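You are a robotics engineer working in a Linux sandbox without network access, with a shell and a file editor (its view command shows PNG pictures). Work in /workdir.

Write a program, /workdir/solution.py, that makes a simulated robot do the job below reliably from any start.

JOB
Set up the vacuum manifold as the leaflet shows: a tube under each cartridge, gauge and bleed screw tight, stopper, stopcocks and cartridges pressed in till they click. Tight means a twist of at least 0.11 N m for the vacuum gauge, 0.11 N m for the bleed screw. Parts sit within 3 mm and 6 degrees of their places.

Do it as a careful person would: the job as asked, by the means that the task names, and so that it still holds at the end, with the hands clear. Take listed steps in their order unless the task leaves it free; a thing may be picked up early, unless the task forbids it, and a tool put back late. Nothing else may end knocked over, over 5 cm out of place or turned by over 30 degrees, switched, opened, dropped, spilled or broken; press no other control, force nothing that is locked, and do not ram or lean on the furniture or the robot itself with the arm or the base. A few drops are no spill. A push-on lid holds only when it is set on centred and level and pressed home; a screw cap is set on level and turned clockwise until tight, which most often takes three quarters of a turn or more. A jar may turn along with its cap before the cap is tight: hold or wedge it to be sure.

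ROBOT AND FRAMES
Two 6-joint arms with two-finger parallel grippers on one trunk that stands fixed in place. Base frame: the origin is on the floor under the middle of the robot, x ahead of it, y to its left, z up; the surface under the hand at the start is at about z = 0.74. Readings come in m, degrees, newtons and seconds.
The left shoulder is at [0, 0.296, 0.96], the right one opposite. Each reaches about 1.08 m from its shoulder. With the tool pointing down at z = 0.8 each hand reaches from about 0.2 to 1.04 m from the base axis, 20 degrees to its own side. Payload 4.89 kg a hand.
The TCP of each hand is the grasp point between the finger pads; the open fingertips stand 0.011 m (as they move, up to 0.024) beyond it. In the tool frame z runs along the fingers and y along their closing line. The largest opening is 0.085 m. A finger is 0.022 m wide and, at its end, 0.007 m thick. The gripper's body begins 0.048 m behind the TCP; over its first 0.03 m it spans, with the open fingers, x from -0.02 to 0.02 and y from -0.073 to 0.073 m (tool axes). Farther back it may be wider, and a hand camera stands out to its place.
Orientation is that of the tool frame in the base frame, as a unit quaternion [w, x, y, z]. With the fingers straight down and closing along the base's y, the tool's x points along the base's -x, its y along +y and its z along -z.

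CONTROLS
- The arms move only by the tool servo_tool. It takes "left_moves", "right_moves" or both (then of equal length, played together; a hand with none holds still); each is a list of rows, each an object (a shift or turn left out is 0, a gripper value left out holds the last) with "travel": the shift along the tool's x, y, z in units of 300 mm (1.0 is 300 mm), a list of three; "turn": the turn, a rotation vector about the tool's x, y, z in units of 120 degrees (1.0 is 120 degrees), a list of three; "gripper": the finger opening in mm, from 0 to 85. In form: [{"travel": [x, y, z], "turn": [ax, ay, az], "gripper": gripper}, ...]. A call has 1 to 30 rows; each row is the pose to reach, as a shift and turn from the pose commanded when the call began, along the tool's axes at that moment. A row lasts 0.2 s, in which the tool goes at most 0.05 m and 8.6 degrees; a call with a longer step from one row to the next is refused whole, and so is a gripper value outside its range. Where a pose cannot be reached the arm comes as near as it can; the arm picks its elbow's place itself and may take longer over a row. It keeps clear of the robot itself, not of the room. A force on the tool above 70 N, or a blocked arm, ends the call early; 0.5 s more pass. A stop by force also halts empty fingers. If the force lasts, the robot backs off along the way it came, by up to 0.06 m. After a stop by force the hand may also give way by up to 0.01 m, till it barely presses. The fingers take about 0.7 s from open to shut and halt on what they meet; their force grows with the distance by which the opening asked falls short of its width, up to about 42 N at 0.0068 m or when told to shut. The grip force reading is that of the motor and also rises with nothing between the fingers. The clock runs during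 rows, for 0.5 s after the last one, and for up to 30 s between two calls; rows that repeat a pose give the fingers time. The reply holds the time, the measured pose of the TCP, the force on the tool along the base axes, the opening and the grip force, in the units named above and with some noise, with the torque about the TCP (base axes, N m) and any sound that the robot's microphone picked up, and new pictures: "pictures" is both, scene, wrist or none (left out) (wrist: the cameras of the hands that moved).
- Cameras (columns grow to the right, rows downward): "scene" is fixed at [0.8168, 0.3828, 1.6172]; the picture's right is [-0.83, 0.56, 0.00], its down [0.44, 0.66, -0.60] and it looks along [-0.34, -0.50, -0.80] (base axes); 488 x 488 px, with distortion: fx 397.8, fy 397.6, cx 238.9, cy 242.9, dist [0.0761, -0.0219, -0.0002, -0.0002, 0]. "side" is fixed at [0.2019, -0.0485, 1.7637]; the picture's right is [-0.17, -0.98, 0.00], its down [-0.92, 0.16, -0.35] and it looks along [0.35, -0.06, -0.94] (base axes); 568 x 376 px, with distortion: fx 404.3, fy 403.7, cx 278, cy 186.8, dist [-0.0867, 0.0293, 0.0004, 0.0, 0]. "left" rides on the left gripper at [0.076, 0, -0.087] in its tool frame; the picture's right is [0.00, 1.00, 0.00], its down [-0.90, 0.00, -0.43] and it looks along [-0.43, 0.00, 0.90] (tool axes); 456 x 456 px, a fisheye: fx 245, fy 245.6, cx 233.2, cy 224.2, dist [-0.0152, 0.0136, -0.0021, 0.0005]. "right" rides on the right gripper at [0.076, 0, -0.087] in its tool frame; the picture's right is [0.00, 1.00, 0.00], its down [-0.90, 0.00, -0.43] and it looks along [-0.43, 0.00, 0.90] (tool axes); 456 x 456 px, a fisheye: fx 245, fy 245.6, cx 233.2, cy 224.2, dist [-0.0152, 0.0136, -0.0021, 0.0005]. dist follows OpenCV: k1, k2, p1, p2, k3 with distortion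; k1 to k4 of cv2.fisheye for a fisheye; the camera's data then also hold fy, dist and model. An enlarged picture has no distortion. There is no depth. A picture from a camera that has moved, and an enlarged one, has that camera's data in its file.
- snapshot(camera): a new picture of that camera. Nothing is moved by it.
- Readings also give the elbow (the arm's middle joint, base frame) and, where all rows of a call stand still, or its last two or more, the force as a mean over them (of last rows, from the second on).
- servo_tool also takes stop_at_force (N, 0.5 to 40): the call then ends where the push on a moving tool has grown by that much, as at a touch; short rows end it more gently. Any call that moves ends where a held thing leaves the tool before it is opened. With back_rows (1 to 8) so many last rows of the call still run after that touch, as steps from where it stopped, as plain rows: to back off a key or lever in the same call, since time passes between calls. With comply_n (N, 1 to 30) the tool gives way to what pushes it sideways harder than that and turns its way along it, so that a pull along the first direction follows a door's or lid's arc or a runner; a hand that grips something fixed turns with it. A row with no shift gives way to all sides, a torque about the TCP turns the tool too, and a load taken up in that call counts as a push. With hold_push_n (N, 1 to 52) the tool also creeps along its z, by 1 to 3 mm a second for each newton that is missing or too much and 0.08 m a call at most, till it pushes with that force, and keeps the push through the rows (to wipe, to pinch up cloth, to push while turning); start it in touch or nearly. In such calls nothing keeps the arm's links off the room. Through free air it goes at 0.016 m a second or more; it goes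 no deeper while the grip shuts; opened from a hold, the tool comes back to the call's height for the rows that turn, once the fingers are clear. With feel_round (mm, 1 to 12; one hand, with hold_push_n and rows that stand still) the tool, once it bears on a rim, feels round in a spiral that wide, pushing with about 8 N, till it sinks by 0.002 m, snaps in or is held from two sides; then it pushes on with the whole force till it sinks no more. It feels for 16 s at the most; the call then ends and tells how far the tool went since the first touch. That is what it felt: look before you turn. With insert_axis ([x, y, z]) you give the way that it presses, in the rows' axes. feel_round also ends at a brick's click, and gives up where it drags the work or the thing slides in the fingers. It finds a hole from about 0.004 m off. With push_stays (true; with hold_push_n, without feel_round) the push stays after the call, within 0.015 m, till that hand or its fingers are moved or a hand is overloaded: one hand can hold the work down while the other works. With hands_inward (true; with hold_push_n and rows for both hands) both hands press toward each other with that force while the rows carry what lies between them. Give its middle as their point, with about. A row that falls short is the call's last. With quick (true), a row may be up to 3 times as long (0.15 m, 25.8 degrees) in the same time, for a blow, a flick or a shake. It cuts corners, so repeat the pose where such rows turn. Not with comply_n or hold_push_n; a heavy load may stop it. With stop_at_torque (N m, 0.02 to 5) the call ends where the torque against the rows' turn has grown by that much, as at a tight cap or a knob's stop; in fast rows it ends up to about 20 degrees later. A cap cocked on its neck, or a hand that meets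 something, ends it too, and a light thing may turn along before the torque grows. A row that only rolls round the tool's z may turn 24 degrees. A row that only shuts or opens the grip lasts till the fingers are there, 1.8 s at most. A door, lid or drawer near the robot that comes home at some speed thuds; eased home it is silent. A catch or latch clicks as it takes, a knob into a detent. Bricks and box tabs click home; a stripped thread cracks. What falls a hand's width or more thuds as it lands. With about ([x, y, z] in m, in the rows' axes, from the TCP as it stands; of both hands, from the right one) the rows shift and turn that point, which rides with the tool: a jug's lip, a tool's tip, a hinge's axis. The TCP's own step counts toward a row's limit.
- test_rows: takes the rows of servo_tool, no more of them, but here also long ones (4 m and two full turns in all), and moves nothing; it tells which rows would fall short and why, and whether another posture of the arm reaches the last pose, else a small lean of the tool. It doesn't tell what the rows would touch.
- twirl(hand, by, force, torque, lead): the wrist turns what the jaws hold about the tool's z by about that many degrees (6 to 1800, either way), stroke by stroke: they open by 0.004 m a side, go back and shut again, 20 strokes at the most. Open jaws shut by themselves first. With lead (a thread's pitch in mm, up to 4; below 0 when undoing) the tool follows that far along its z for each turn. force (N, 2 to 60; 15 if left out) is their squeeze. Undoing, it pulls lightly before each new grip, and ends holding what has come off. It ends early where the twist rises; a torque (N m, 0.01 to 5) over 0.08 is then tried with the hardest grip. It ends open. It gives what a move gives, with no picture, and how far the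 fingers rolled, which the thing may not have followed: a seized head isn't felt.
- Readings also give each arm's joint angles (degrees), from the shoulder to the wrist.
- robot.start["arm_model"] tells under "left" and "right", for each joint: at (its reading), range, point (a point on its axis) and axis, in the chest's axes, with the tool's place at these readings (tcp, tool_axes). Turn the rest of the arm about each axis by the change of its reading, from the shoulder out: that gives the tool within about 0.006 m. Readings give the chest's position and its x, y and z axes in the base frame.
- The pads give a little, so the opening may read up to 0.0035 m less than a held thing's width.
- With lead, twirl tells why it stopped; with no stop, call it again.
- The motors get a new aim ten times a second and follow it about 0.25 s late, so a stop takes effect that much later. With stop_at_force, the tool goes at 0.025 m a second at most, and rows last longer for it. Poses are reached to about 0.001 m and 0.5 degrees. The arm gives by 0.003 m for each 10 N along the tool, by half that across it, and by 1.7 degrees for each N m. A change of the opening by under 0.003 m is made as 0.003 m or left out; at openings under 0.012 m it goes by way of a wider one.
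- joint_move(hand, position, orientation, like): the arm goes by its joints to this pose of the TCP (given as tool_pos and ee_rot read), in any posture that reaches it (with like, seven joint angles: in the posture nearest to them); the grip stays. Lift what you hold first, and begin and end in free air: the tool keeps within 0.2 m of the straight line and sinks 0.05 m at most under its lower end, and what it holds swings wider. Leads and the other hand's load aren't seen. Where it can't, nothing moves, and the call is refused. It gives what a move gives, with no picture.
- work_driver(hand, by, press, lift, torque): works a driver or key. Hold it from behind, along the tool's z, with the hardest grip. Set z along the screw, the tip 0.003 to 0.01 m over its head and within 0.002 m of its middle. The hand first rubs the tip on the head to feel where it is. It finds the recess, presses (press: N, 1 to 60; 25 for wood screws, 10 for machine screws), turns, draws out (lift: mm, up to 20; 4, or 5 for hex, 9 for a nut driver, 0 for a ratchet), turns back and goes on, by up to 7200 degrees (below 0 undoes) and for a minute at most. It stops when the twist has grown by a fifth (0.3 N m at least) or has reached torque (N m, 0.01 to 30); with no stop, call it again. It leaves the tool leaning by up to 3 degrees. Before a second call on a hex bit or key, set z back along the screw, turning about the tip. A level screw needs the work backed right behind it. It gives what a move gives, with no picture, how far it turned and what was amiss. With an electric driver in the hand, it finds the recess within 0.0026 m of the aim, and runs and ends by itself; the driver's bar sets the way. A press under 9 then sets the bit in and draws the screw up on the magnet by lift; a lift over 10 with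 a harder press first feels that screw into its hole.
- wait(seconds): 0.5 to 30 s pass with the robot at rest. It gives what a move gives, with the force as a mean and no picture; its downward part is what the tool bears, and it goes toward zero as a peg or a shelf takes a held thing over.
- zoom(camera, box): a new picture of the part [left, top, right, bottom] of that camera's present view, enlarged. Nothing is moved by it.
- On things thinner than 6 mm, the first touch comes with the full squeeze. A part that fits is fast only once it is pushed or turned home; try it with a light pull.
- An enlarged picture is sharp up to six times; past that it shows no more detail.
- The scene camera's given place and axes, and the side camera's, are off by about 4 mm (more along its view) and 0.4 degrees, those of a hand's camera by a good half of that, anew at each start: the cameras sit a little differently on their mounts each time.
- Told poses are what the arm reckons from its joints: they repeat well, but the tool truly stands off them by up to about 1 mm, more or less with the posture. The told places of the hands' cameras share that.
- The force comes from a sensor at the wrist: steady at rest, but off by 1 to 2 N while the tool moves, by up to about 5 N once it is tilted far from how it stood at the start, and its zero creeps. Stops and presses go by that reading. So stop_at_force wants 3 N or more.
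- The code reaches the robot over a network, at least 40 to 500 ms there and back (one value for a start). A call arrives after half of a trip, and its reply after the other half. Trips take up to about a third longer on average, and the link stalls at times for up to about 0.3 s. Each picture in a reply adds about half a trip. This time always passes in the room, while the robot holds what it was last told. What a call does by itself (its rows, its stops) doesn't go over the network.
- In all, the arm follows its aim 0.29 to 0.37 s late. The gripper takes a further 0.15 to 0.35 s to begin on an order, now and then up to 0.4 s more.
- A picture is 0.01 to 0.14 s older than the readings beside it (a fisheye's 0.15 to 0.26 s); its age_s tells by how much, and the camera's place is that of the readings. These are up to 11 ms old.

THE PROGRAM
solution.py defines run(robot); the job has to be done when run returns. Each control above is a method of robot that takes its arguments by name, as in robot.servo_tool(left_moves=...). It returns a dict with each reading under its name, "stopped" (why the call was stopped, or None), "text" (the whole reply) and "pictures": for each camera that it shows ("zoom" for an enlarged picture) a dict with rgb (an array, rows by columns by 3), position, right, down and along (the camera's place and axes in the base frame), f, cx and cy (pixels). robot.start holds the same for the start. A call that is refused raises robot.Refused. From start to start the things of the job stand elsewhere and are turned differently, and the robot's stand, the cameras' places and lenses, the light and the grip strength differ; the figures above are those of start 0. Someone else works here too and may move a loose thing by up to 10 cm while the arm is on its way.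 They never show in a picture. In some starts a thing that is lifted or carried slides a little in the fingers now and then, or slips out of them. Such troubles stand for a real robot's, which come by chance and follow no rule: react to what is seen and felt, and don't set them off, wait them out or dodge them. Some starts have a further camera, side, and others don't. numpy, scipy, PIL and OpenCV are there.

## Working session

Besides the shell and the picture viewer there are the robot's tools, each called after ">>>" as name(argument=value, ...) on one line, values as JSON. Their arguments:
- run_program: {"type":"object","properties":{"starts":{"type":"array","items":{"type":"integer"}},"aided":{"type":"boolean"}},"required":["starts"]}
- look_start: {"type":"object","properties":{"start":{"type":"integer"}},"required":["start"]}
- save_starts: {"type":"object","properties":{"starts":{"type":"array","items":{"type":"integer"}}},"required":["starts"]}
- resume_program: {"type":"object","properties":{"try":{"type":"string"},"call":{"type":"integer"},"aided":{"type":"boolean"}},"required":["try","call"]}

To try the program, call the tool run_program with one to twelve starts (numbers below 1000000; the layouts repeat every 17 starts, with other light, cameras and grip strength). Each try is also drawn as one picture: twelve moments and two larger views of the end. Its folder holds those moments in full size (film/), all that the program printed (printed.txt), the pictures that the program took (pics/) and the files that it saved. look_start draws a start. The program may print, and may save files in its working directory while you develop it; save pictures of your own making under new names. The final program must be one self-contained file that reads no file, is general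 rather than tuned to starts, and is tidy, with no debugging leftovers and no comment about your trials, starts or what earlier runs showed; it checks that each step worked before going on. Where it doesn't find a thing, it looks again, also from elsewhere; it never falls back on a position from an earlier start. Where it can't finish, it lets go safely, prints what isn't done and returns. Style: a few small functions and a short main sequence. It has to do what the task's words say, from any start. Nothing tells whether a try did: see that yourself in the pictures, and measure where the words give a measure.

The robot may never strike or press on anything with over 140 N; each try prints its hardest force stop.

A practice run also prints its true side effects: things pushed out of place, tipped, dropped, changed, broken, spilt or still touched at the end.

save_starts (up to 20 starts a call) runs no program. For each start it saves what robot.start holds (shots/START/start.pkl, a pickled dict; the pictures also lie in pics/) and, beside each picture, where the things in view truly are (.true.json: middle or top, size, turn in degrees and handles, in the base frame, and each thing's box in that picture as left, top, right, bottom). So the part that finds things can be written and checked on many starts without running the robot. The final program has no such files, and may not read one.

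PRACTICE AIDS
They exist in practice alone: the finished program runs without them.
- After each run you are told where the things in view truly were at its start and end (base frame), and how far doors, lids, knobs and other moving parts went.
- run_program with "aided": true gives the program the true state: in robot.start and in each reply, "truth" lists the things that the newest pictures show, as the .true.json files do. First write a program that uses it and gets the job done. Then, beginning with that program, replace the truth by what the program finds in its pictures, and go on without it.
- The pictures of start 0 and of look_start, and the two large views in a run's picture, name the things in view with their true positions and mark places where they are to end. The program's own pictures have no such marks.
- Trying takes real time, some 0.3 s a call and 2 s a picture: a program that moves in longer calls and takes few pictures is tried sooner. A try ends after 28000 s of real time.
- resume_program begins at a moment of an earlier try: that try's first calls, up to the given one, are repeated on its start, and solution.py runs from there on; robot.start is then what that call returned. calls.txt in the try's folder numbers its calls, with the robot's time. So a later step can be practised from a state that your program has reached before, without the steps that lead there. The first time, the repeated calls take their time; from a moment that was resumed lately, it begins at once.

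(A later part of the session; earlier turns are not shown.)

View /workdir/v/a.png

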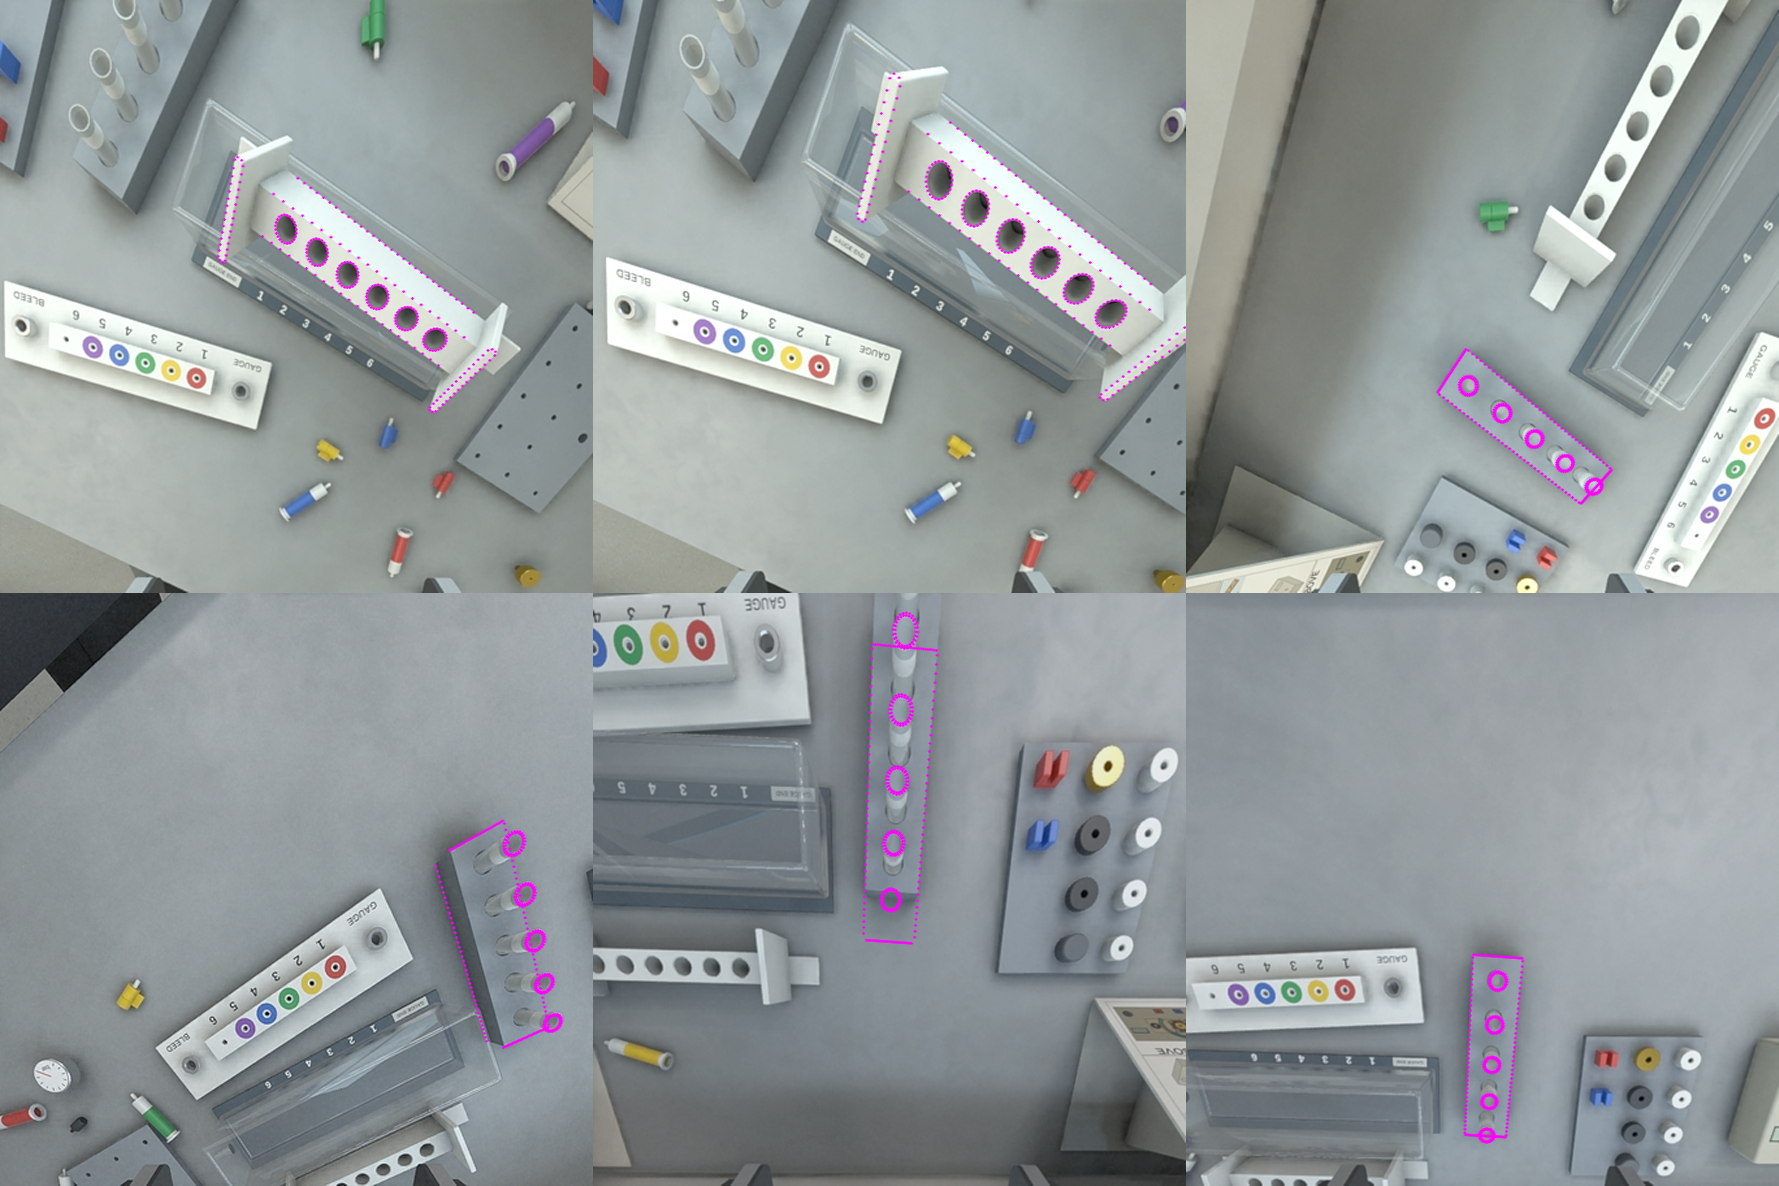

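```bash
cd /workdir && wc -l src/*.py && cat src/a_geom.py src/b_arm.py
```

```text
  164 src/a_geom.py
  222 src/b_arm.py
  172 src/c_see.py
  176 src/d_models.py
  114 src/e_find.py
  161 src/f_bench.py
  140 src/g_plan.py
  276 src/h_work.py
   35 src/z_main.py
 1460 total
"""Sets up the vacuum manifold: rack, tubes, lid, gauge, bleed screw, stopper, stopcocks, cartridges.

Lengths are in mm, angles in degrees, poses are 4 x 4 matrices in the base frame. Everything is
found with the hand cameras. A part that lies on its side is picked up by one hand and passed to
the other, which takes it from its top end and puts it in.
"""
import functools
import itertools
from collections import namedtuple

import cv2
import numpy as np
from scipy import fft, ndimage
from scipy.spatial.transform import Rotation

X, Y, Z = np.eye(3)
inv = np.linalg.inv
norm = np.linalg.norm


class Trouble(Exception):
    """A step did not work."""


# ---------------------------------------------------------------- poses and solids

def pose(rotation=np.eye(3), position=(0, 0, 0)):
    result = np.eye(4)
    result[:3, :3], result[:3, 3] = rotation, position
    return result


def shift(x=0, y=0, z=0):
    return pose(position=(x, y, z))


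def turn(axis, degrees):
    return pose(Rotation.from_rotvec(np.multiply(axis, degrees), degrees=True).as_matrix())


def flat(x, y, z, yaw):
    return shift(x, y, z) @ turn(Z, yaw)


def yaw_of(frame):
    return np.degrees(np.arctan2(frame[1, 0], frame[0, 0]))


def spin_of(frame):
    return Rotation.from_matrix(frame[:3, :3]).as_rotvec(degrees=True)


def angle_between(a, b):
    return np.degrees(np.arccos(np.clip((np.sum(a[:3, :3] * b[:3, :3]) - 1) / 2, -1, 1)))


def apply(frame, points):
    return np.asarray(points, float) @ np.swapaxes(frame[..., :3, :3], -1, -2) + frame[..., None, :3, 3]


def spot(frame, x=0, y=0, z=0):
    return frame[:3, :3] @ (x, y, z) + frame[:3, 3]


def unit(vectors):
    return vectors / np.maximum(norm(vectors, axis=-1, keepdims=True), 1e-9)


def tilt_of(frame):
    return np.degrees(np.arccos(np.clip(frame[2, 2], -1, 1)))


def apart(a, b):
    return norm(a[:3, 3] - b[:3, 3])


def between(a, b, share):
    """The pose this share of the way from a to b."""
    change = inv(a) @ b
    return a @ shift(*change[:3, 3] * share) @ turn(spin_of(change), share)


def frame_along(z, x_hint, position=(0, 0, 0)):
    """The pose with this z axis whose x axis is nearest to the hint."""
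    z = unit(np.asarray(z, float))
    y = unit(np.cross(z, np.add(x_hint, (1e-6, 2e-6, 0))))
    return pose(np.column_stack([np.cross(y, z), y, z]), position)


DOWN = turn(Y, 180)


class Solid:
    """A box, or a cylinder along its z, given by its middle and half sizes."""

    def __init__(self, frame, half, is_round=False):
        self.frame, self.half, self.is_round = frame, np.array(half, float), is_round

    def at(self, frame):
        return Solid(frame @ self.frame, self.half, self.is_round)

    def points(self):
        return apply(self.frame, surface(tuple(self.half), self.is_round))

    def distance(self, points):
        local = np.abs((points - self.frame[:3, 3]) @ self.frame[:3, :3])
        if self.is_round:
            over = np.stack([np.hypot(local[..., 0], local[..., 1]), local[..., 2]], -1) - self.half[1:]
        else:
            over = local - self.half
        return norm(np.maximum(over, 0), axis=-1) + np.minimum(over.max(-1), 0)

    def hides(self, points, eye):
        """Which of the points lie behind the solid, seen from the eye."""
        start, way = (points - self.frame[:3, 3]) @ self.frame[:3, :3], (eye - points) @ self.frame[:3, :3] + 1e-9
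        half = self.half - 0.25
        enter, leave = np.sort([(-half - start) / way, (half - start) / way], axis=0)
        if self.is_round:
            square, cross, radial = ((a[:, :2] * b[:, :2]).sum(1) for a, b in ((way, way), (start, way), (start, start)))
            root = np.sqrt(np.maximum(cross ** 2 - square * (radial - half[0] ** 2), 0))
            enter[:, 0], leave[:, 0] = (-cross - root) / square, (-cross + root) / square
        return np.maximum(enter.max(1), 1.5 / norm(way, axis=1)) < np.minimum(leave.min(1), 1)


@functools.cache
def surface(half, is_round):
    """Points spread over a cylinder's side or along a box's edges."""
    x, y, z = (np.linspace(-h, h, int(np.clip(h // 5, 1, 4)) * 2 + 1) for h in half)
    if is_round:
        ring = np.radians(np.arange(0, 360, 30))
        return np.array([(half[0] * np.cos(a), half[0] * np.sin(a), h) for a in ring for h in z])
    return np.array([p for p in itertools.product(x, y, z) if np.isclose(np.abs(p), half).sum() > 1])


def box(x, y, z):
    spans = np.array([x, y, z], float)
    return Solid(shift(*spans.mean(1)), np.abs(spans[:, 1] - spans[:, 0]) / 2)


def cylinder(radius, low, high, x=0):
    return Solid(shift(x, 0, (low + high) / 2), (radius, radius, (high - low) / 2), True)


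def placed(solids, frame):
    return [solid.at(frame) for solid in solids]


def skin(solids):
    return np.vstack([solid.points for solid in solids])


def clearance(points, solids, radii=0, reach=70):
    """The least distance from points (or balls) to the solids, up to reach."""
    points = np.asarray(points)
    cloud = points.reshape(-1, 3)
    low, high = cloud.min(0), cloud.max(0)
    least = reach
    for solid in solids:
        if solid.distance((low + high) / 2) - norm(high - low) / 2 - np.max(radii) < least:
            least = min(least, (solid.distance(points) - radii).min())
    return least


# ---------------------------------------------------------------- the arms

UPPER_ARM, FOREARM, SIDESTEP, WRIST, TOOL = 425, 392, 134, 100, 242
JOINT_RANGE = np.array([(-110, 110), (-60, 100), (14, 148), (-40, 235), (22, 158), (-170, 170)])
CAMERA = shift(76, 0, -87) @ turn(Y, -25.5) @ turn(Z, 90)


def fingertip(gap):
    """How far the fingertips stand beyond the TCP at this opening."""
    return np.sqrt(57.15 ** 2 - (gap / 2 - 5.5) ** 2) - 32.9


@functools.cache
def gripper(gap):
    """The gripper's solids in the tool frame; the two pads come first."""
    tip, y = fingertip(gap), gap / 2
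    fingers = [((-11, 11), (y, y + 6.8), (tip - 37, tip)),
               ((-8, 8), (y + 6.8, y + 13), (tip - 37, tip - 6)),
               ((-20, 20), (y + 4, y + 16), (tip - 62, tip - 37)),
               ((-14, 14), (y + 16, y / 2 + 45), (-58, tip - 44)),
               ((-20, 20), (0, 66 + gap / 12), (-97, -58))]
    return ([box(x, np.multiply(side, ys), z) for x, ys, z in fingers for side in (1, -1)]
            + [box((-20, 20), (-25, 25), (-58, -46)), cylinder(40, -200, -97),
               box((-55, -31), (-20, 20), (-116, -78)), box((36, 97), (-17, 17), (-120, -83))])


def gripper_room(tool, gap, solids):
    """The clearance of the empty gripper at this pose."""
    parts = gripper(round(gap, 1))
    near = [solid for solid in solids if solid.half.max() < 40 and solid.distance(tool[:3, 3]) < 70]
    least = clearance(apply(tool, skin(parts)), solids)
    return min(least, clearance(apply(inv(tool), skin(near)), parts)) if near and least > 0 else least


class Chain:
    """The kinematics of one arm, elbow up. side is 1 for the right arm and -1 for the left."""

    def __init__(self, side, base):
        self.side, self.base = side, np.array(base, float)

    def joints(self, tool):
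        """The joint angles for a tool pose, or None where it is out of range."""
        axis = tool[:3, 2]
        wrist = tool[:3, 3] - TOOL * axis - self.base
        radius = np.hypot(wrist[0], wrist[1])
        if radius < SIDESTEP + 60:
            return None
        swing = np.arctan2(wrist[1], wrist[0]) - self.side * np.arcsin(SIDESTEP / radius)
        out = np.array([np.cos(swing), np.sin(swing), 0])
        lean = np.arctan2(axis @ out, axis[2]) - np.pi / 2
        link = np.sin(lean) * out + np.cos(lean) * Z
        ahead, up = (wrist - WRIST * link) @ out, (wrist - WRIST * link)[2]
        cosine = (ahead ** 2 + up ** 2 - UPPER_ARM ** 2 - FOREARM ** 2) / (2 * UPPER_ARM * FOREARM)
        if abs(cosine) > 1:
            return None
        elbow = np.arccos(cosine)
        lift = np.arctan2(ahead, up) - np.arctan2(FOREARM * np.sin(elbow), UPPER_ARM + FOREARM * cosine)
        angles = np.degrees([
            self.side * swing, lift, elbow, (lift + elbow - lean + np.pi) % (2 * np.pi) - np.pi / 2,
            np.arccos(np.clip(self.side * axis @ np.cross(Z, out), -1, 1)),
            np.arctan2(self.side * tool[:3, 1] @ link, -tool[:3, 0] @ link)])
        return angles

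    def reaches(self, tool):
        angles = self.joints(tool)
        return angles is not None and bool(np.all((angles > JOINT_RANGE[:, 0]) & (angles < JOINT_RANGE[:, 1])))

    def shape(self, angles):
        """The tool pose at these joint angles, and the arm as balls (middles and radii)."""
        swing, lift, elbow, pitch, bend, roll = np.radians(angles)
        out = np.array([np.cos(swing), self.side * np.sin(swing), 0])
        inward = self.side * np.cross(Z, out)
        lean = lift + elbow - pitch + np.pi / 2
        upper, fore, link, square = (np.sin(a) * out + np.cos(a) * Z
                                     for a in (lift, lift + elbow, lean, lean + np.pi / 2))
        axis = np.cos(bend) * inward + np.sin(bend) * square
        x = -np.cos(roll) * link - self.side * np.sin(roll) * np.cross(axis, link)
        knee = self.base + UPPER_ARM * upper
        end = knee + FOREARM * fore
        wrist = end + SIDESTEP * inward + WRIST * link
        rods = [(self.base + 138 * inward, knee + 138 * inward, 6, 60),
                (knee + 25 * inward, knee + 150 * inward, 3, 60),
                (knee + 7 * inward, end + 7 * inward, 8, 42),
                (end - 13 * inward, end + 127 * inward, 4, 42),
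                (end + SIDESTEP * inward - 15 * link, wrist + 10 * link, 3, 42),
                (wrist - 20 * axis, wrist + 60 * axis, 3, 42)]
        middles = np.vstack([np.linspace(a, b, count) for a, b, count, _ in rods])
        radii = np.concatenate([np.full(count, radius) for _, _, count, radius in rods])
        return pose(np.column_stack([x, np.cross(axis, x), axis]), wrist + TOOL * axis), middles, radii


class Hand:
    """One arm with its gripper and camera."""

    def __init__(self, robot, name):
        self.robot, self.name = robot, name
        base = np.add(robot.start["chest position"], robot.start["arm_model"][name]["point"][0]) * 1000
        self.chain = Chain(1 if name == "right" else -1, base)
        self.lens = robot.start["pictures"][name]
        self.eye = CAMERA[:3, 3]
        self.park = shift(400, -340 * self.chain.side, 1100) @ DOWN
        self.thing = self.grasp = self.held = self.other = None
        self.read(robot.start)
        self.aim = self.tool

    @property
    def load(self):
        return placed(self.thing.solids, self.held) if self.thing else []

    def read(self, reply):
        w, x, y, z = reply[self.name + "_ee_rot"]
        self.tool = pose(Rotation.from_quat([x, y, z, w]).as_matrix(),
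                         np.multiply(reply[self.name + "_tool_pos"], 1000))
        self.gap = reply[self.name + "_finger_gap"] * 1000
        self.force = np.array(reply[self.name + "_contact_force"])
        self.torque = np.array(reply[self.name + "_torque"])

    def call(self, control, **arguments):
        reply = getattr(self.robot, control)(**arguments)
        self.read(reply)
        self.other.read(reply)
        trace(self, control, arguments, reply)  # DEV
        return reply

    def servo(self, tools, gap=None, **options):
        """Sends the tool through these poses, one a row. Rows count from the aim, the pose last commanded."""
        rows = [{"travel": (step[:3, 3] / 300).tolist(), "turn": (spin_of(step) / 120).tolist()}
                | ({} if gap is None else {"gripper": float(np.clip(gap, 0, 85))}) for step in inv(self.aim) @ tools]
        reply = self.call("servo_tool", **{self.name + "_moves": rows}, **options)
        as_told = not reply["stopped"] and "hold_push_n" not in options and apart(tools[-1], self.tool) < 5
        self.aim = between(tools[-1], self.tool, 0.2 if as_told else 1)
        return reply

    def line(self, goal, step=25, rest=2, **options):
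        """Moves straight to the goal and rests there for some rows."""
        count = int(min(30 - rest, max(apart(self.aim, goal) / step, angle_between(self.aim, goal) / 7) + 1))
        return self.servo([between(self.aim, goal, (k + 1) / count) for k in range(count)] + [goal] * rest, **options)

    def stay(self, rows, **options):
        return self.servo([self.aim] * rows, **options)

    def grip(self, gap):
        self.stay(2, gap=gap)
        return self.gap

    def wait(self, seconds=0.5):
        return self.call("wait", seconds=seconds)

    def arm(self, tool):
        """The links of the arm as solids, with the tool at this pose."""
        _, middles, radii = self.chain.shape(self.chain.joints(tool))
        return [Solid(shift(*middle), (radius + 15,) * 3, True) for middle, radius in zip(middles, radii)]

    def body(self):
        return self.arm(self.tool) + placed(gripper(round(self.gap)) + self.load, self.tool)

    def arm_fits(self, tool, solids):
        """Whether the arm reaches this pose with its links well clear of the solids."""
        if not self.chain.reaches(tool):
            return False
        _, middles, radii = self.chain.shape(self.chain.joints(tool))
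        return clearance(middles, solids, radii) > 12

    def room_along(self, path, solids, gap=None):
        """The least clearance of the arm, gripper and load over a list of joint angles."""
        tools, middles, radii = map(np.array, zip(*map(self.chain.shape, path)))
        points = apply(tools, skin(gripper(round(self.gap if gap is None else gap)) + self.load))
        own = norm(points[:, ::7, None] - middles[:, None, :17], axis=-1) - radii[:, None, :17]
        return min(clearance(points, solids), clearance(middles, solids, radii), own.min() - 10)

    def route(self, goal, solids):
        """Joint angles in short steps that lead to the goal clear of the solids, or None."""
        start, end = self.chain.joints(self.aim), self.chain.joints(goal)
        at_start, at_end = self.room_along([start], solids), self.room_along([end], solids)
        needed = min(20, at_start - 1, at_end - 1)
        for stops in self.detours(goal) if at_end > 0 else ():
            if all(map(self.chain.reaches, stops)):
                corners = [start, *map(self.chain.joints, stops), end]
                path = np.vstack([self.steps(a, b) for a, b in zip(corners, corners[1:])])
                if self.room_along(path, solids) >= needed:
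                    return path
        return None

    def detours(self, goal):
        yield []
        top = max(self.tool[2, 3], goal[2, 3])
        for height in (top, top + 50, top + 110):
            over = [shift(z=height - end[2, 3]) @ end for end in (self.tool, goal)]
            yield from ([over[0]], [over[1]], over)
        chance = np.random.default_rng(0)
        for _ in range(150):
            yield [shift(*chance.uniform((-150, -100, 0), (30, 100, 200))) @ end for end in (self.tool, goal)]

    def steps(self, start, end):
        tools = [self.chain.shape(angles)[0] for angles in np.linspace(start, end, 9)]
        count = 8 * max(max(norm(a[:3, 3] - b[:3, 3]) / 44, angle_between(a, b) / 7.6)
                        for a, b in zip(tools, tools[1:]))
        return np.linspace(start, end, int(count) + 2)[1:]

    def travel(self, goal, solids, gap=None):
        """Moves through free air to the goal, round the solids and the other arm."""
        path = self.route(goal, solids + self.other.body()) if self.chain.reaches(goal) else None
        if path is None:
            raise Trouble(f"the {self.name} arm has no free way")
        tools = [self.chain.shape(angles)[0] for angles in path] + [goal] * 2
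        for piece in np.array_split(tools, -(-len(tools) // 24)):
            if self.servo(piece, gap)["stopped"]:
                raise Trouble(f"the {self.name} arm was stopped on its way")
        if norm(self.tool[:3, 3] - goal[:3, 3]) > 10:
            raise Trouble(f"the {self.name} arm fell short")

    def look(self, point, width):
        """An enlarged picture that spans about this width around a point."""
        local = spot(inv(self.tool @ CAMERA), *point)
        off_axis = np.arctan2(norm(local[:2]), local[2])
        middle = (self.lens["cx"], self.lens["cy"]) + self.lens["f"] * off_axis * unit(local[:2])
        half = max(38, self.lens["f"] * np.arctan(width / 2 / norm(local)))
        middle = np.clip(middle, half, np.array(self.lens["rgb"].shape[1::-1]) - half)
        corners = [int(round(v)) for v in (*(middle - half), *(middle + half))]
        return View(self.robot.zoom(camera=self.name, box=corners)["pictures"]["zoom"], self, norm(local))
```

```bash
cd /workdir && cat src/c_see.py src/d_models.py
```

```text
# ---------------------------------------------------------------- pictures and edge fitting

HUES = {"red": 0, "yellow": 45, "green": 135, "blue": 222, "purple": 272}


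class View:
    """An enlarged picture with the place of its camera."""

    def __init__(self, picture, hand, distance):
        axes = np.column_stack([picture[name] for name in ("right", "down", "along")])
        self.eye = spot(hand.tool, *hand.eye)
        self.frame = pose(Rotation.from_matrix(axes).as_matrix(), self.eye)
        self.told = pose(self.frame[:3, :3], np.multiply(picture["position"], 1000))  # DEV
        self.hand, self.distance = hand, distance
        self.hand_solids = placed(gripper(round(hand.gap)), hand.tool)[:10]
        self.focal, self.middle = picture["f"], np.array([picture["cx"], picture["cy"]])
        self.rgb = cv2.GaussianBlur(picture["rgb"].astype(np.float32), (0, 0), 0.8)
        self.size = np.array(self.rgb.shape[1::-1])
        keep(self, picture)  # DEV

    def project(self, points):
        local = (points - self.eye) @ self.frame[:3, :3]
        return self.middle + self.focal * local[..., :2] / np.maximum(local[..., 2:], 1)

    def rays(self, pixels):
        slopes = (np.reshape(pixels, (-1, 2)) - self.middle) / self.focal
        return unit(np.column_stack([slopes, np.ones(len(slopes))]) @ self.frame[:3, :3].T)

    def on_level(self, pixels, height):
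        rays = self.rays(pixels)
        return self.eye + rays * ((height - self.eye[2]) / np.minimum(rays[:, 2:], -1e-3))

    def shows(self, points, margin=2):
        pixels = self.project(points)
        return np.all((pixels >= margin) & (pixels < self.size - 1 - margin), axis=-1)

    def sample(self, image, points):
        pixels = self.project(points).astype(np.float32)
        return cv2.remap(image, pixels[..., 0], pixels[..., 1], cv2.INTER_LINEAR, borderMode=cv2.BORDER_REPLICATE)

    def paints(self):
        """For each paint, how surely each pixel has it. White and black are told by the surroundings."""
        balanced = self.rgb / np.median(self.rgb[::4, ::4], axis=(0, 1))
        hue = cv2.cvtColor(balanced, cv2.COLOR_RGB2HSV)[..., 0]
        vivid = np.clip((np.ptp(balanced, axis=2) / (balanced.max(2) + 0.15) - 0.27) / 0.14, 0, 1)
        maps = {name: vivid * (np.abs((hue - middle + 180) % 360 - 180) < 25) for name, middle in HUES.items()}
        grey = np.log(balanced.mean(2) + 0.1)
        window = int(min(11 * self.focal / self.distance, 41))
        grey -= cv2.resize(ndimage.median_filter(grey[4::8, 4::8], window), grey.shape[::-1])
        maps["white"] = np.clip(grey / 0.22, 0, 1) * (1 - vivid)
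        maps["black"] = np.clip((-grey - 0.2) / 0.45, 0, 1) * (1 - vivid)
        return maps

    def covered(self, points, solids):
        """Which of the points lie behind these solids."""
        return np.any([np.zeros(len(points), bool), *(solid.hides(points, self.eye) for solid in solids)], axis=0)


# An edge is a row of point, tangent and contrast: 1 where the left side, seen from above, is the
# brighter one, -1 where it is the darker one, 0 where it may be either.

def circle(x, y, z, radius, contrast, count=24):
    angles = np.arange(count) * 2 * np.pi / count
    cos, sin, one = np.cos(angles), np.sin(angles), np.ones(count)
    return np.column_stack([x + radius * cos, y + radius * sin, z * one, -sin, cos, 0 * one, contrast * one])


def segment(start, end, contrast, spacing=5):
    length = norm(np.subtract(end, start))
    count = max(2, int(length / spacing))
    points = np.add(start, np.outer((np.arange(count) + 0.5) / count, np.subtract(end, start)))
    return np.column_stack([points, np.tile([*np.subtract(end, start) / length, contrast], (count, 1))])


def rectangle(x, y, z, contrast, spacing=5):
    corners = [(x[0], y[0], z), (x[1], y[0], z), (x[1], y[1], z), (x[0], y[1], z)]
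    return np.vstack([segment(a, b, contrast, spacing) for a, b in zip(corners, corners[1:] + corners[:1])])


def measure_edges(view, edges, frame, span, hiders=()):
    """Looks across each edge for its place: points, normals, offsets and strengths (0 to 1)."""
    points, tangents = apply(frame, edges[:, :3]), edges[:, 3:6] @ frame[:3, :3].T
    seen = view.shows(points)
    seen[seen] = ~view.covered(points[seen], [*hiders, *view.hand_solids])
    points, tangents, contrast = points[seen], tangents[seen], edges[seen, 6:]
    if not len(points):
        return points, points, np.zeros(0), np.zeros(0)
    normals = unit(np.cross(points - view.eye, tangents))
    pixel = norm(frame[:3, 3] - view.eye) / view.focal
    reach = max(span, 1.5 * pixel)
    step = max(0.5 * pixel, reach / 12)
    offsets = np.arange(-int(reach / step) - 4, int(reach / step) + 5) * step
    profiles = view.sample(view.rgb, points[:, None] + normals[:, None] * offsets[:, None])
    slopes = ndimage.gaussian_filter1d(profiles, 1.2, axis=1, order=1) * max(1, 1.3 * pixel / step)
    rise = np.sqrt((slopes ** 2).mean(2)) * ((contrast == 0) | (contrast * slopes.sum(2) < 0))
    peaks = (rise >= np.roll(rise, 1, 1)) & (rise >= np.roll(rise, -1, 1)) & (np.abs(offsets) <= reach)
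    strength = peaks * rise / (rise + 0.025 * (profiles.mean(2) + 25))
    best = np.clip(np.argmax(strength * (1 - 0.4 * (offsets / reach) ** 2), axis=1), 1, len(offsets) - 2)
    rows = np.arange(len(points))
    left, top, right = (rise[rows, best + k] for k in (-1, 0, 1))
    fine = np.clip((right - left) / np.maximum(2 * (2 * top - left - right), 1e-9), -0.5, 0.5)
    return points, normals, offsets[best] + fine * step, strength[rows, best]


def robust_solve(matrix, offsets, strengths, scale, stiffness, pull=0):
    solution = np.zeros(matrix.shape[1])
    for width in (2 * scale, scale, scale, scale / 2):
        weighted = matrix.T * (strengths / (1 + ((offsets - matrix @ solution) / width) ** 2)) ** 2
        solution = np.linalg.solve(weighted @ matrix + np.diag(stiffness), weighted @ offsets + pull)
    return solution


def motion_rows(frame, points, normals):
    """How far each edge moves for a small shift (mm) and turn (degrees) of the frame in its own axes."""
    arms, normals = apply(inv(frame), points), normals @ frame[:3, :3]
    return np.column_stack([normals, np.radians(np.cross(arms, normals))])


def nudged(frame, step):
    return frame @ shift(*step[:3]) @ turn(step[3:], 1)


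# How far a pose may be off, in mm along its axes and degrees about them.
UPRIGHT, ON_LEVEL, ANY_WAY = (9, 9, 5, 0, 0, 20), (9, 9, 0, 0, 0, 20), (9, 9, 9, 20, 20, 30)


def fit(views, model, frame, slack, spans=(4, 2.5, 1.5, 0.8, 0.5), hiders=(), axes=None):
    """Moves a model till its edges lie on those of the pictures. Gives its pose and a score of 0 to 1.

    The slack counts in the given axes. A round part may also seem a little thicker or thinner than it is.
    """
    axes = frame if axes is None else axes
    offset = inv(axes) @ frame
    stiffness, moved = (0.4 / np.maximum([*slack, 0.3 * isinstance(model, Part)], 1e-4)) ** 2, np.zeros(7)
    for span in spans:
        found = [measure_edges(view, model.edges(view, frame), frame, span, hiders) for view in views]
        points, normals, offsets, strengths = (np.concatenate(column) for column in zip(*found))
        if len(points) < 12:
            return frame, 0
        swell = np.sum(unit(apply(inv(frame), points) * (1, 1, 0)) * (normals @ frame[:3, :3]), axis=1)
        matrix = np.column_stack([motion_rows(axes, points, normals), swell])
        step = robust_solve(matrix, offsets, strengths, max(span / 2, 0.3), stiffness, -stiffness * moved)
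        axes, moved = nudged(axes, step[:6]), moved + (*step[:6], 0)
        frame = axes @ offset
    fit.swell = step[6]  # DEV
    pixel = max(norm(frame[:3, 3] - view.eye) / view.focal for view in views)
    return frame, np.mean(strengths / (1 + ((offsets - matrix @ step) / max(0.3, 0.8 * pixel)) ** 4))


def search(view, model, frames, cell=1.5):
    """Slides a model about from each of these poses over a picture laid flat. Gives the poses found, best first."""
    height = spot(frames[0], *model.middle)[2]
    corners = view.on_level(np.array([(0, 0), (1, 0), (0, 1), (1, 1)]) * view.size, height)[:, :2]
    low = np.maximum(corners.min(0), view.eye[:2] - 400)
    shape = [fft.next_fast_len(int(n)) for n in (np.minimum(corners.max(0), view.eye[:2] + 400) - low) / cell + 1]
    grid = np.dstack([*(np.indices(shape) * cell + low[:, None, None]), np.full(shape, height)])
    flatten = cv2.GaussianBlur(np.log(view.sample(view.rgb, grid) + 25).mean(2), (0, 0), 0.7)
    slope = np.gradient(flatten, axis=0) + 1j * np.gradient(flatten, axis=1)
    field = fft.fft2(slope / (np.abs(slope) + 0.04) * view.shows(grid, 4))
    found = []
    for frame in frames:
        marks = np.vstack([model.middle, model.marks[:, :3]])
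        places = view.on_level(view.project(apply(frame, marks)), height)[:, :2]
        cells = np.rint((places[1:] - places[0]) / cell).astype(int) % shape
        stamp = np.zeros(shape, np.complex64)
        np.add.at(stamp, tuple(cells.T), model.marks[:, 3:6] @ frame[:2, :3].T @ (1j, -1) * model.marks[:, 6])
        scores = fft.ifft2(field * fft.fft2(stamp).conj()).real
        middle = spot(frame, *model.middle)
        peak = view.on_level(view.project(grid[np.unravel_index(scores.argmax(), shape)]), middle[2])[0]
        found.append((scores.max(), shift(*peak - middle) @ frame))
    return [frame for _, frame in sorted(found, key=lambda item: -item[0])]
# ---------------------------------------------------------------- the things
# Large things have x along their row of holes (gauge end first), y away from the printed numbers
# and their origin in the middle of their underside. Small parts have z along their axis and their
# origin at the tip of their stem.

TABLE = 740
PORTS = np.arange(-70, 71, 28)
TUBE_SEATS = np.arange(-76, 77, 38)
BOSS = 119
RIM = 97
ROUND = range(0, 360, 15)
LEANS = (0, 15, -15, 30, -30)

# A grasp is the tool's pose in a thing's frame, the width gripped, the opening to come with, a cost
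# and what it is good for: to "seat" the thing, to "pass" it to the other hand or only to "shift" it.
Grasp = namedtuple("Grasp", "pose width opening cost use")

# A seat is the thing that carries it, the pose on that, the turns about z that are as good, and the
# height over it from which the way leads straight down.
Seat = namedtuple("Seat", "carrier pose yaws rise")


def from_above(tip, width, opening, cost=0, yaws=ROUND, leans=(0,)):
    """Grasps with the fingertips at this point; at yaw 0 they close along the thing's y."""
    return [Grasp(flat(*tip, yaw) @ DOWN @ turn(Y, lean) @ shift(z=-fingertip(width)), width, opening,
                  cost + abs(lean), "seat") for lean in leans for yaw in yaws]


class Pads:
    """The edges of a hand's own finger pads, by which its camera is calibrated."""

    def edges(self, view, frame):
        tip, lines = fingertip(view.hand.gap), []
        for side in (1, -1):
            y = side * view.hand.gap / 2
            lines += [segment((11, y + 1.75 * side, tip - 35), (11, y + 1.75 * side, tip - 4), -side, 1),
                      segment((11, y + 6.85 * side, tip - 35), (11, y + 6.85 * side, tip - 4), side, 1),
                      segment((10.4, y + 0.5 * side, tip - 1), (10.4, y + 6 * side, tip - 1), side, 0.4),
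                      segment((-11, y, tip - 28), (-11, y, tip - 5), side, 1),
                      segment((-7, y, tip), (7, y, tip), side, 1)]
        return np.vstack(lines)


class Fixture:
    """A large thing.

    marks are edges on one level, to search by. slab (half length, half width, low, high, contrast)
    is a block whose outline shows. glances are the points to look at for an exact measure, and
    sure is the least score of a fit that is believed.
    """

    def __init__(self, name, solids, marks, more=(), slab=None, glass=(), glances=(), sure=0.5, tops=(), seat=None):
        self.name, self.opaque, self.solids = name, solids, [*solids, *glass]
        self.marks, self.more, self.slab = np.vstack(marks), more, slab
        self.glances, self.sure, self.tops, self.seat = glances, sure, tops, seat
        self.middle = np.array([0, 0, self.marks[0, 2]])

    def edges(self, view, frame):
        lines = [self.marks, *self.more]
        if self.slab:
            x, y, low, high, contrast = self.slab
            corners = np.array([(-x, -y), (x, -y), (x, y), (-x, y)])
            eye = spot(inv(frame), *view.eye)[:2]
            for a, b in zip(corners, np.roll(corners, -1, 0)):
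                z = low if (eye - a) @ (a + b) > 0 else high
                lines.append(segment((*a, z), (*b, z), contrast, min(5, norm(b - a) / 30)))
        lines = np.vstack(lines)
        return lines[~view.covered(apply(frame, lines[:, :3]), placed(self.opaque, frame))]


def tube_stand(count):
    """The tube stand with tubes left in its last seats."""
    rims = [circle(x, 0, 79, radius, side) for x in TUBE_SEATS[5 - count:] for radius, side in ((8, 1), (6.9, -1))]
    holes = [circle(x, 0, 32, 8.8, -1) for x in TUBE_SEATS[:5 - count]]
    marks, more = (rims, holes) if count > 2 else (holes, rims)
    return Fixture("tube stand", [box((-99, 99), (-25, 25), (0, 32))], marks, more, slab=(99, 25, 0.3, 31.7, 0))


TANK = Fixture(
    "tank", [box((-149, 149), (-50, 50), (0, 4))],
    [rectangle((-135.7, -95.3), (-48.8, -38.8), 4, 1, 1.5), rectangle((-149, 149), (-50, 50), 4, -1, 8)],
    slab=(149, 50, 0.3, 3.7, -1), glances=[(-105, -45, 4), (105, -45, 4)], sure=0.33,
    glass=[box((-143.5, 143.5), (-36.5, 36.5), (4, 9)), box((143.5, 170), (-7, 7), (10, 40))]
    + [box((-143.5, 143.5), (32.5 * side, 36.5 * side), (9, RIM)) for side in (1, -1)]
    + [box((139.5 * side, 143.5 * side), (-36.5, 36.5), (9, RIM)) for side in (1, -1)])
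RACK = Fixture(
    "rack", [box((-98, 98), (-14, 14), (0, 45)), box((-138, 138), (-14, 14), (0, 4)),
             box((-104, -98), (-31, 31), (0, 76)), box((98, 104), (-31, 31), (0, 76))],
    [circle(x, 0, 45, 8.5, -1) for x in PORTS]
    + [segment((-90 * side, -13.9 * side, 45), (90 * side, -13.9 * side, 45), 1, 8) for side in (1, -1)],
    [rectangle((x - 3, x + 3), (-31, 31), 75.8, 0, 4) for x in (-101, 101)]
    + [segment((-90, y, 0.2), (90, y, 0.2), 0, 6) for y in (-13.9, 13.9)],
    glances=[(-55, 0, 45), (55, 0, 45)], seat=Seat(TANK, shift(z=9), (0, 180), 100),
    tops=[grasp for x in (-101, 101) for grasp in from_above((x, 0, 53), 6, 26, 0, (90, -90), (*LEANS, 45, -45, 60, -60))])
LID = Fixture(
    "lid", [box((-145, 145), (-38, 38), (6, 13.5)), box((-139, 139), (-32, 32), (0, 6)),
            box((-88, 88), (-13, 13), (13.5, 29.8)), cylinder(10, 13.5, 25.8, -BOSS), cylinder(10, 13.5, 25.8, BOSS)],
    [circle(x, 0, 30, 10.9, -1, 32) for x in PORTS[:5]] + [circle(x, 0, 30, 4.35, 1, 8) for x in PORTS[:5]],
    [circle(PORTS[5], 0, 28.9, 2.3, -1, 12)] + [circle(x, 0, 25.7, 9.9, 0, 20) for x in (-BOSS, BOSS)],
    slab=(145, 38, 6.3, 13.2, 0), glances=[(-65, 0, 30), (65, 0, 30)], seat=Seat(TANK, shift(z=91), (0,), 20),
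    tops=from_above((0, 0, 16.5), 26, 46, 0, (0, 180)) + from_above((0, 0, 19), 26, 46, 0, (0, 180), LEANS[1:]))
WIDE_HOLES = [(0, -47, 12), (78.4, -47, 12)]
PLATE = Fixture(
    "parts plate", [box((-96, 95), (-66, 66), (0, 12))],
    [circle(x, y, 12, 3, -1, 10) for x in np.arange(-2, 3) * 39.2 for y in (47, 0)]
    + [circle(-78.4, -47, 12, 3, -1, 10)] + [circle(*hole, 5.5, -1, 12) for hole in WIDE_HOLES])
STAND = tube_stand(5)


def surroundings(plate):
    """The walls, the window sill, the leaflets and the other kit, which stand round the parts plate."""
    leaflets = [box((0, 10), y, (0, 312)).at(shift(x) @ turn(Y, 30))
                for x, y in ((140, (-271, 149)), (119, (730, 1150)))]
    return placed([box((-900, 700), (-400, -278), (0, 1500)), box((350, 700), (-400, 1600), (0, 1500)),
                   box((272, 400), (191, 1600), (160, 208)), box((-95, 100), (612, 760), (0, 65)),
                   box((-190, 100), (815, 1200), (0, 130)), *leaflets], shift(*plate[:3, 3]))


class Part:
    """A small part made of sections (radius, low, high, paint) and perhaps a fin.

    tops are the grasps by which it is put into its seat; holds are the stretches (low, high, width)
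    by which it can be picked up from the side. lie is its tilt when it lies on the table.
    """

    def __init__(self, name, sections, seat, tops, holds, fin=None, more=(), sure=0.45, lie=90):
        self.name, self.sections, self.seat, self.tops, self.holds, self.fin = name, sections, seat, tops, holds, fin
        self.solids = self.opaque = [cylinder(*section[:3]) for section in sections] + [fin] * bool(fin)
        self.paints = [section[3] for section in sections] + [sections[-1][3]] * bool(fin)
        self.length, self.sure, self.lie = sections[-1][2], sure, lie
        self.middle = np.array([0, 0, self.length / 2])
        self.glances = [self.middle]
        self.rims = np.vstack([*more, *(circle(0, 0, z, radius - 0.2, 0, int(4 * radius + 8))
                                        for radius, low, high, _ in sections for z in (high - 0.15, low + 0.15)[:1 + (high - low > 1.5)])])

    def edges(self, view, frame):
        eye = spot(inv(frame), *view.eye)
        lines = [self.rims]
        for radius, low, high, _ in self.sections:
            spread = np.arccos(min(1, radius / np.hypot(eye[0], eye[1])))
            for angle in np.arctan2(eye[1], eye[0]) + np.array([spread, -spread]):
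                x, y = radius * np.cos(angle), radius * np.sin(angle)
                if high - low > 3 and spread > 0.5:
                    lines.append(segment((x, y, low + 1), (x, y, high - 1), 0, 1.2))
        if self.fin:
            (x, _, z), (dx, dy, dz) = self.fin.frame[:3, 3], self.fin.half - 0.2
            for y in (-dy, dy):
                corners = [(x - dx, y, z - dz), (x + dx, y, z - dz), (x + dx, y, z + dz), (x - dx, y, z + dz)]
                lines += [segment(a, b, 0, 1) for a, b in zip(corners, corners[1:])]
        lines = np.vstack(lines)
        return lines[~view.covered(apply(frame, lines[:, :3]), placed(self.solids, frame))]


STEM = (2.15, 0, 9)
TUBES = [Part(f"tube {number}", [(6, 0, 3, "glass"), (8, 3, 52, "glass"), (8, 52, 68, "white"), (8.1, 68, 75, "glass")],
              Seat(RACK, shift(x, 0, 4.5), ROUND, 95), from_above((0, 0, 55), 16, 28) + from_above((0, 0, 64), 16, 28, 40),
              [(4, 30, 16), (25, 52, 16), (50, 75, 16)], more=[circle(0, 0, 75, 6.9, -1, 32)], sure=0.3)
         for number, x in enumerate(PORTS[:5], 1)]
THREAD = [(4.5, 0, 9, "yellow"), (8, 9, 17, "yellow")]
GAUGE = Part("gauge", [*THREAD, (20.1, 17, 35, "steel"), (18.3, 35, 36.2, "white")],
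             Seat(LID, shift(-BOSS, 0, 17), ROUND, 22),
             from_above((0, 0, 22), 40, 56, leans=LEANS) + from_above((0, 0, 28), 40, 56, 40), [(9, 16.3, 16), (17, 36, 40)])
BLEED = Part("bleed screw", [*THREAD, (14.1, 17, 31, "yellow")], Seat(LID, shift(BOSS, 0, 17), ROUND, 22),
             from_above((0, 0, 19), 27.5, 43, leans=LEANS) + from_above((0, 0, 24), 27.5, 43, 40), [(9, 16.3, 16), (17, 31, 27.5)])
STOPPER = Part("stopper", [(*STEM, "black"), (6.5, 9, 25, "black")], Seat(LID, shift(PORTS[5], 0, 21), ROUND, 20),
               from_above((0, 0, 13), 13, 25) + from_above((0, 0, 18), 13, 25, 40), [(0, 7.5, 4.3), (9, 25, 13)])
STOPCOCKS = [Part(f"{colour} stopcock", [(*STEM, "white"), (6.5, 9, 35, colour)], Seat(LID, flat(x, 0, 21, -90), (0,), 20),
                  from_above((3.5, 0, 17), 20, 32, 0, (90, -90)) + from_above((0, 0, 29), 13, 23, 60),
                  [(0, 7.5, 4.3), (29, 35, 13)], box((6, 13.5), (-2, 2), (12, 28)))
             for colour, x in zip(HUES, PORTS)]
CARTRIDGES = [Part(f"{colour} cartridge", [(*STEM, "white"), (7.75, 9, 27, "white"), (7.75, 27, 68.5, colour),
                                           (7.75, 68.5, 71, "white"), (10.5, 71, 73, "white")],
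                   Seat(LID, shift(x, 0, 47), ROUND, 20), from_above((0, 0, 31.5), 15.5, 31),
                   [(9, 29, 15.5), (0, 7.5, 4.3), (25, 47, 15.5), (46, 68, 15.5)], lie=87.5)
              for colour, x in zip(HUES, PORTS)]
FITTINGS = [GAUGE, BLEED, STOPPER, *STOPCOCKS, *CARTRIDGES]
```

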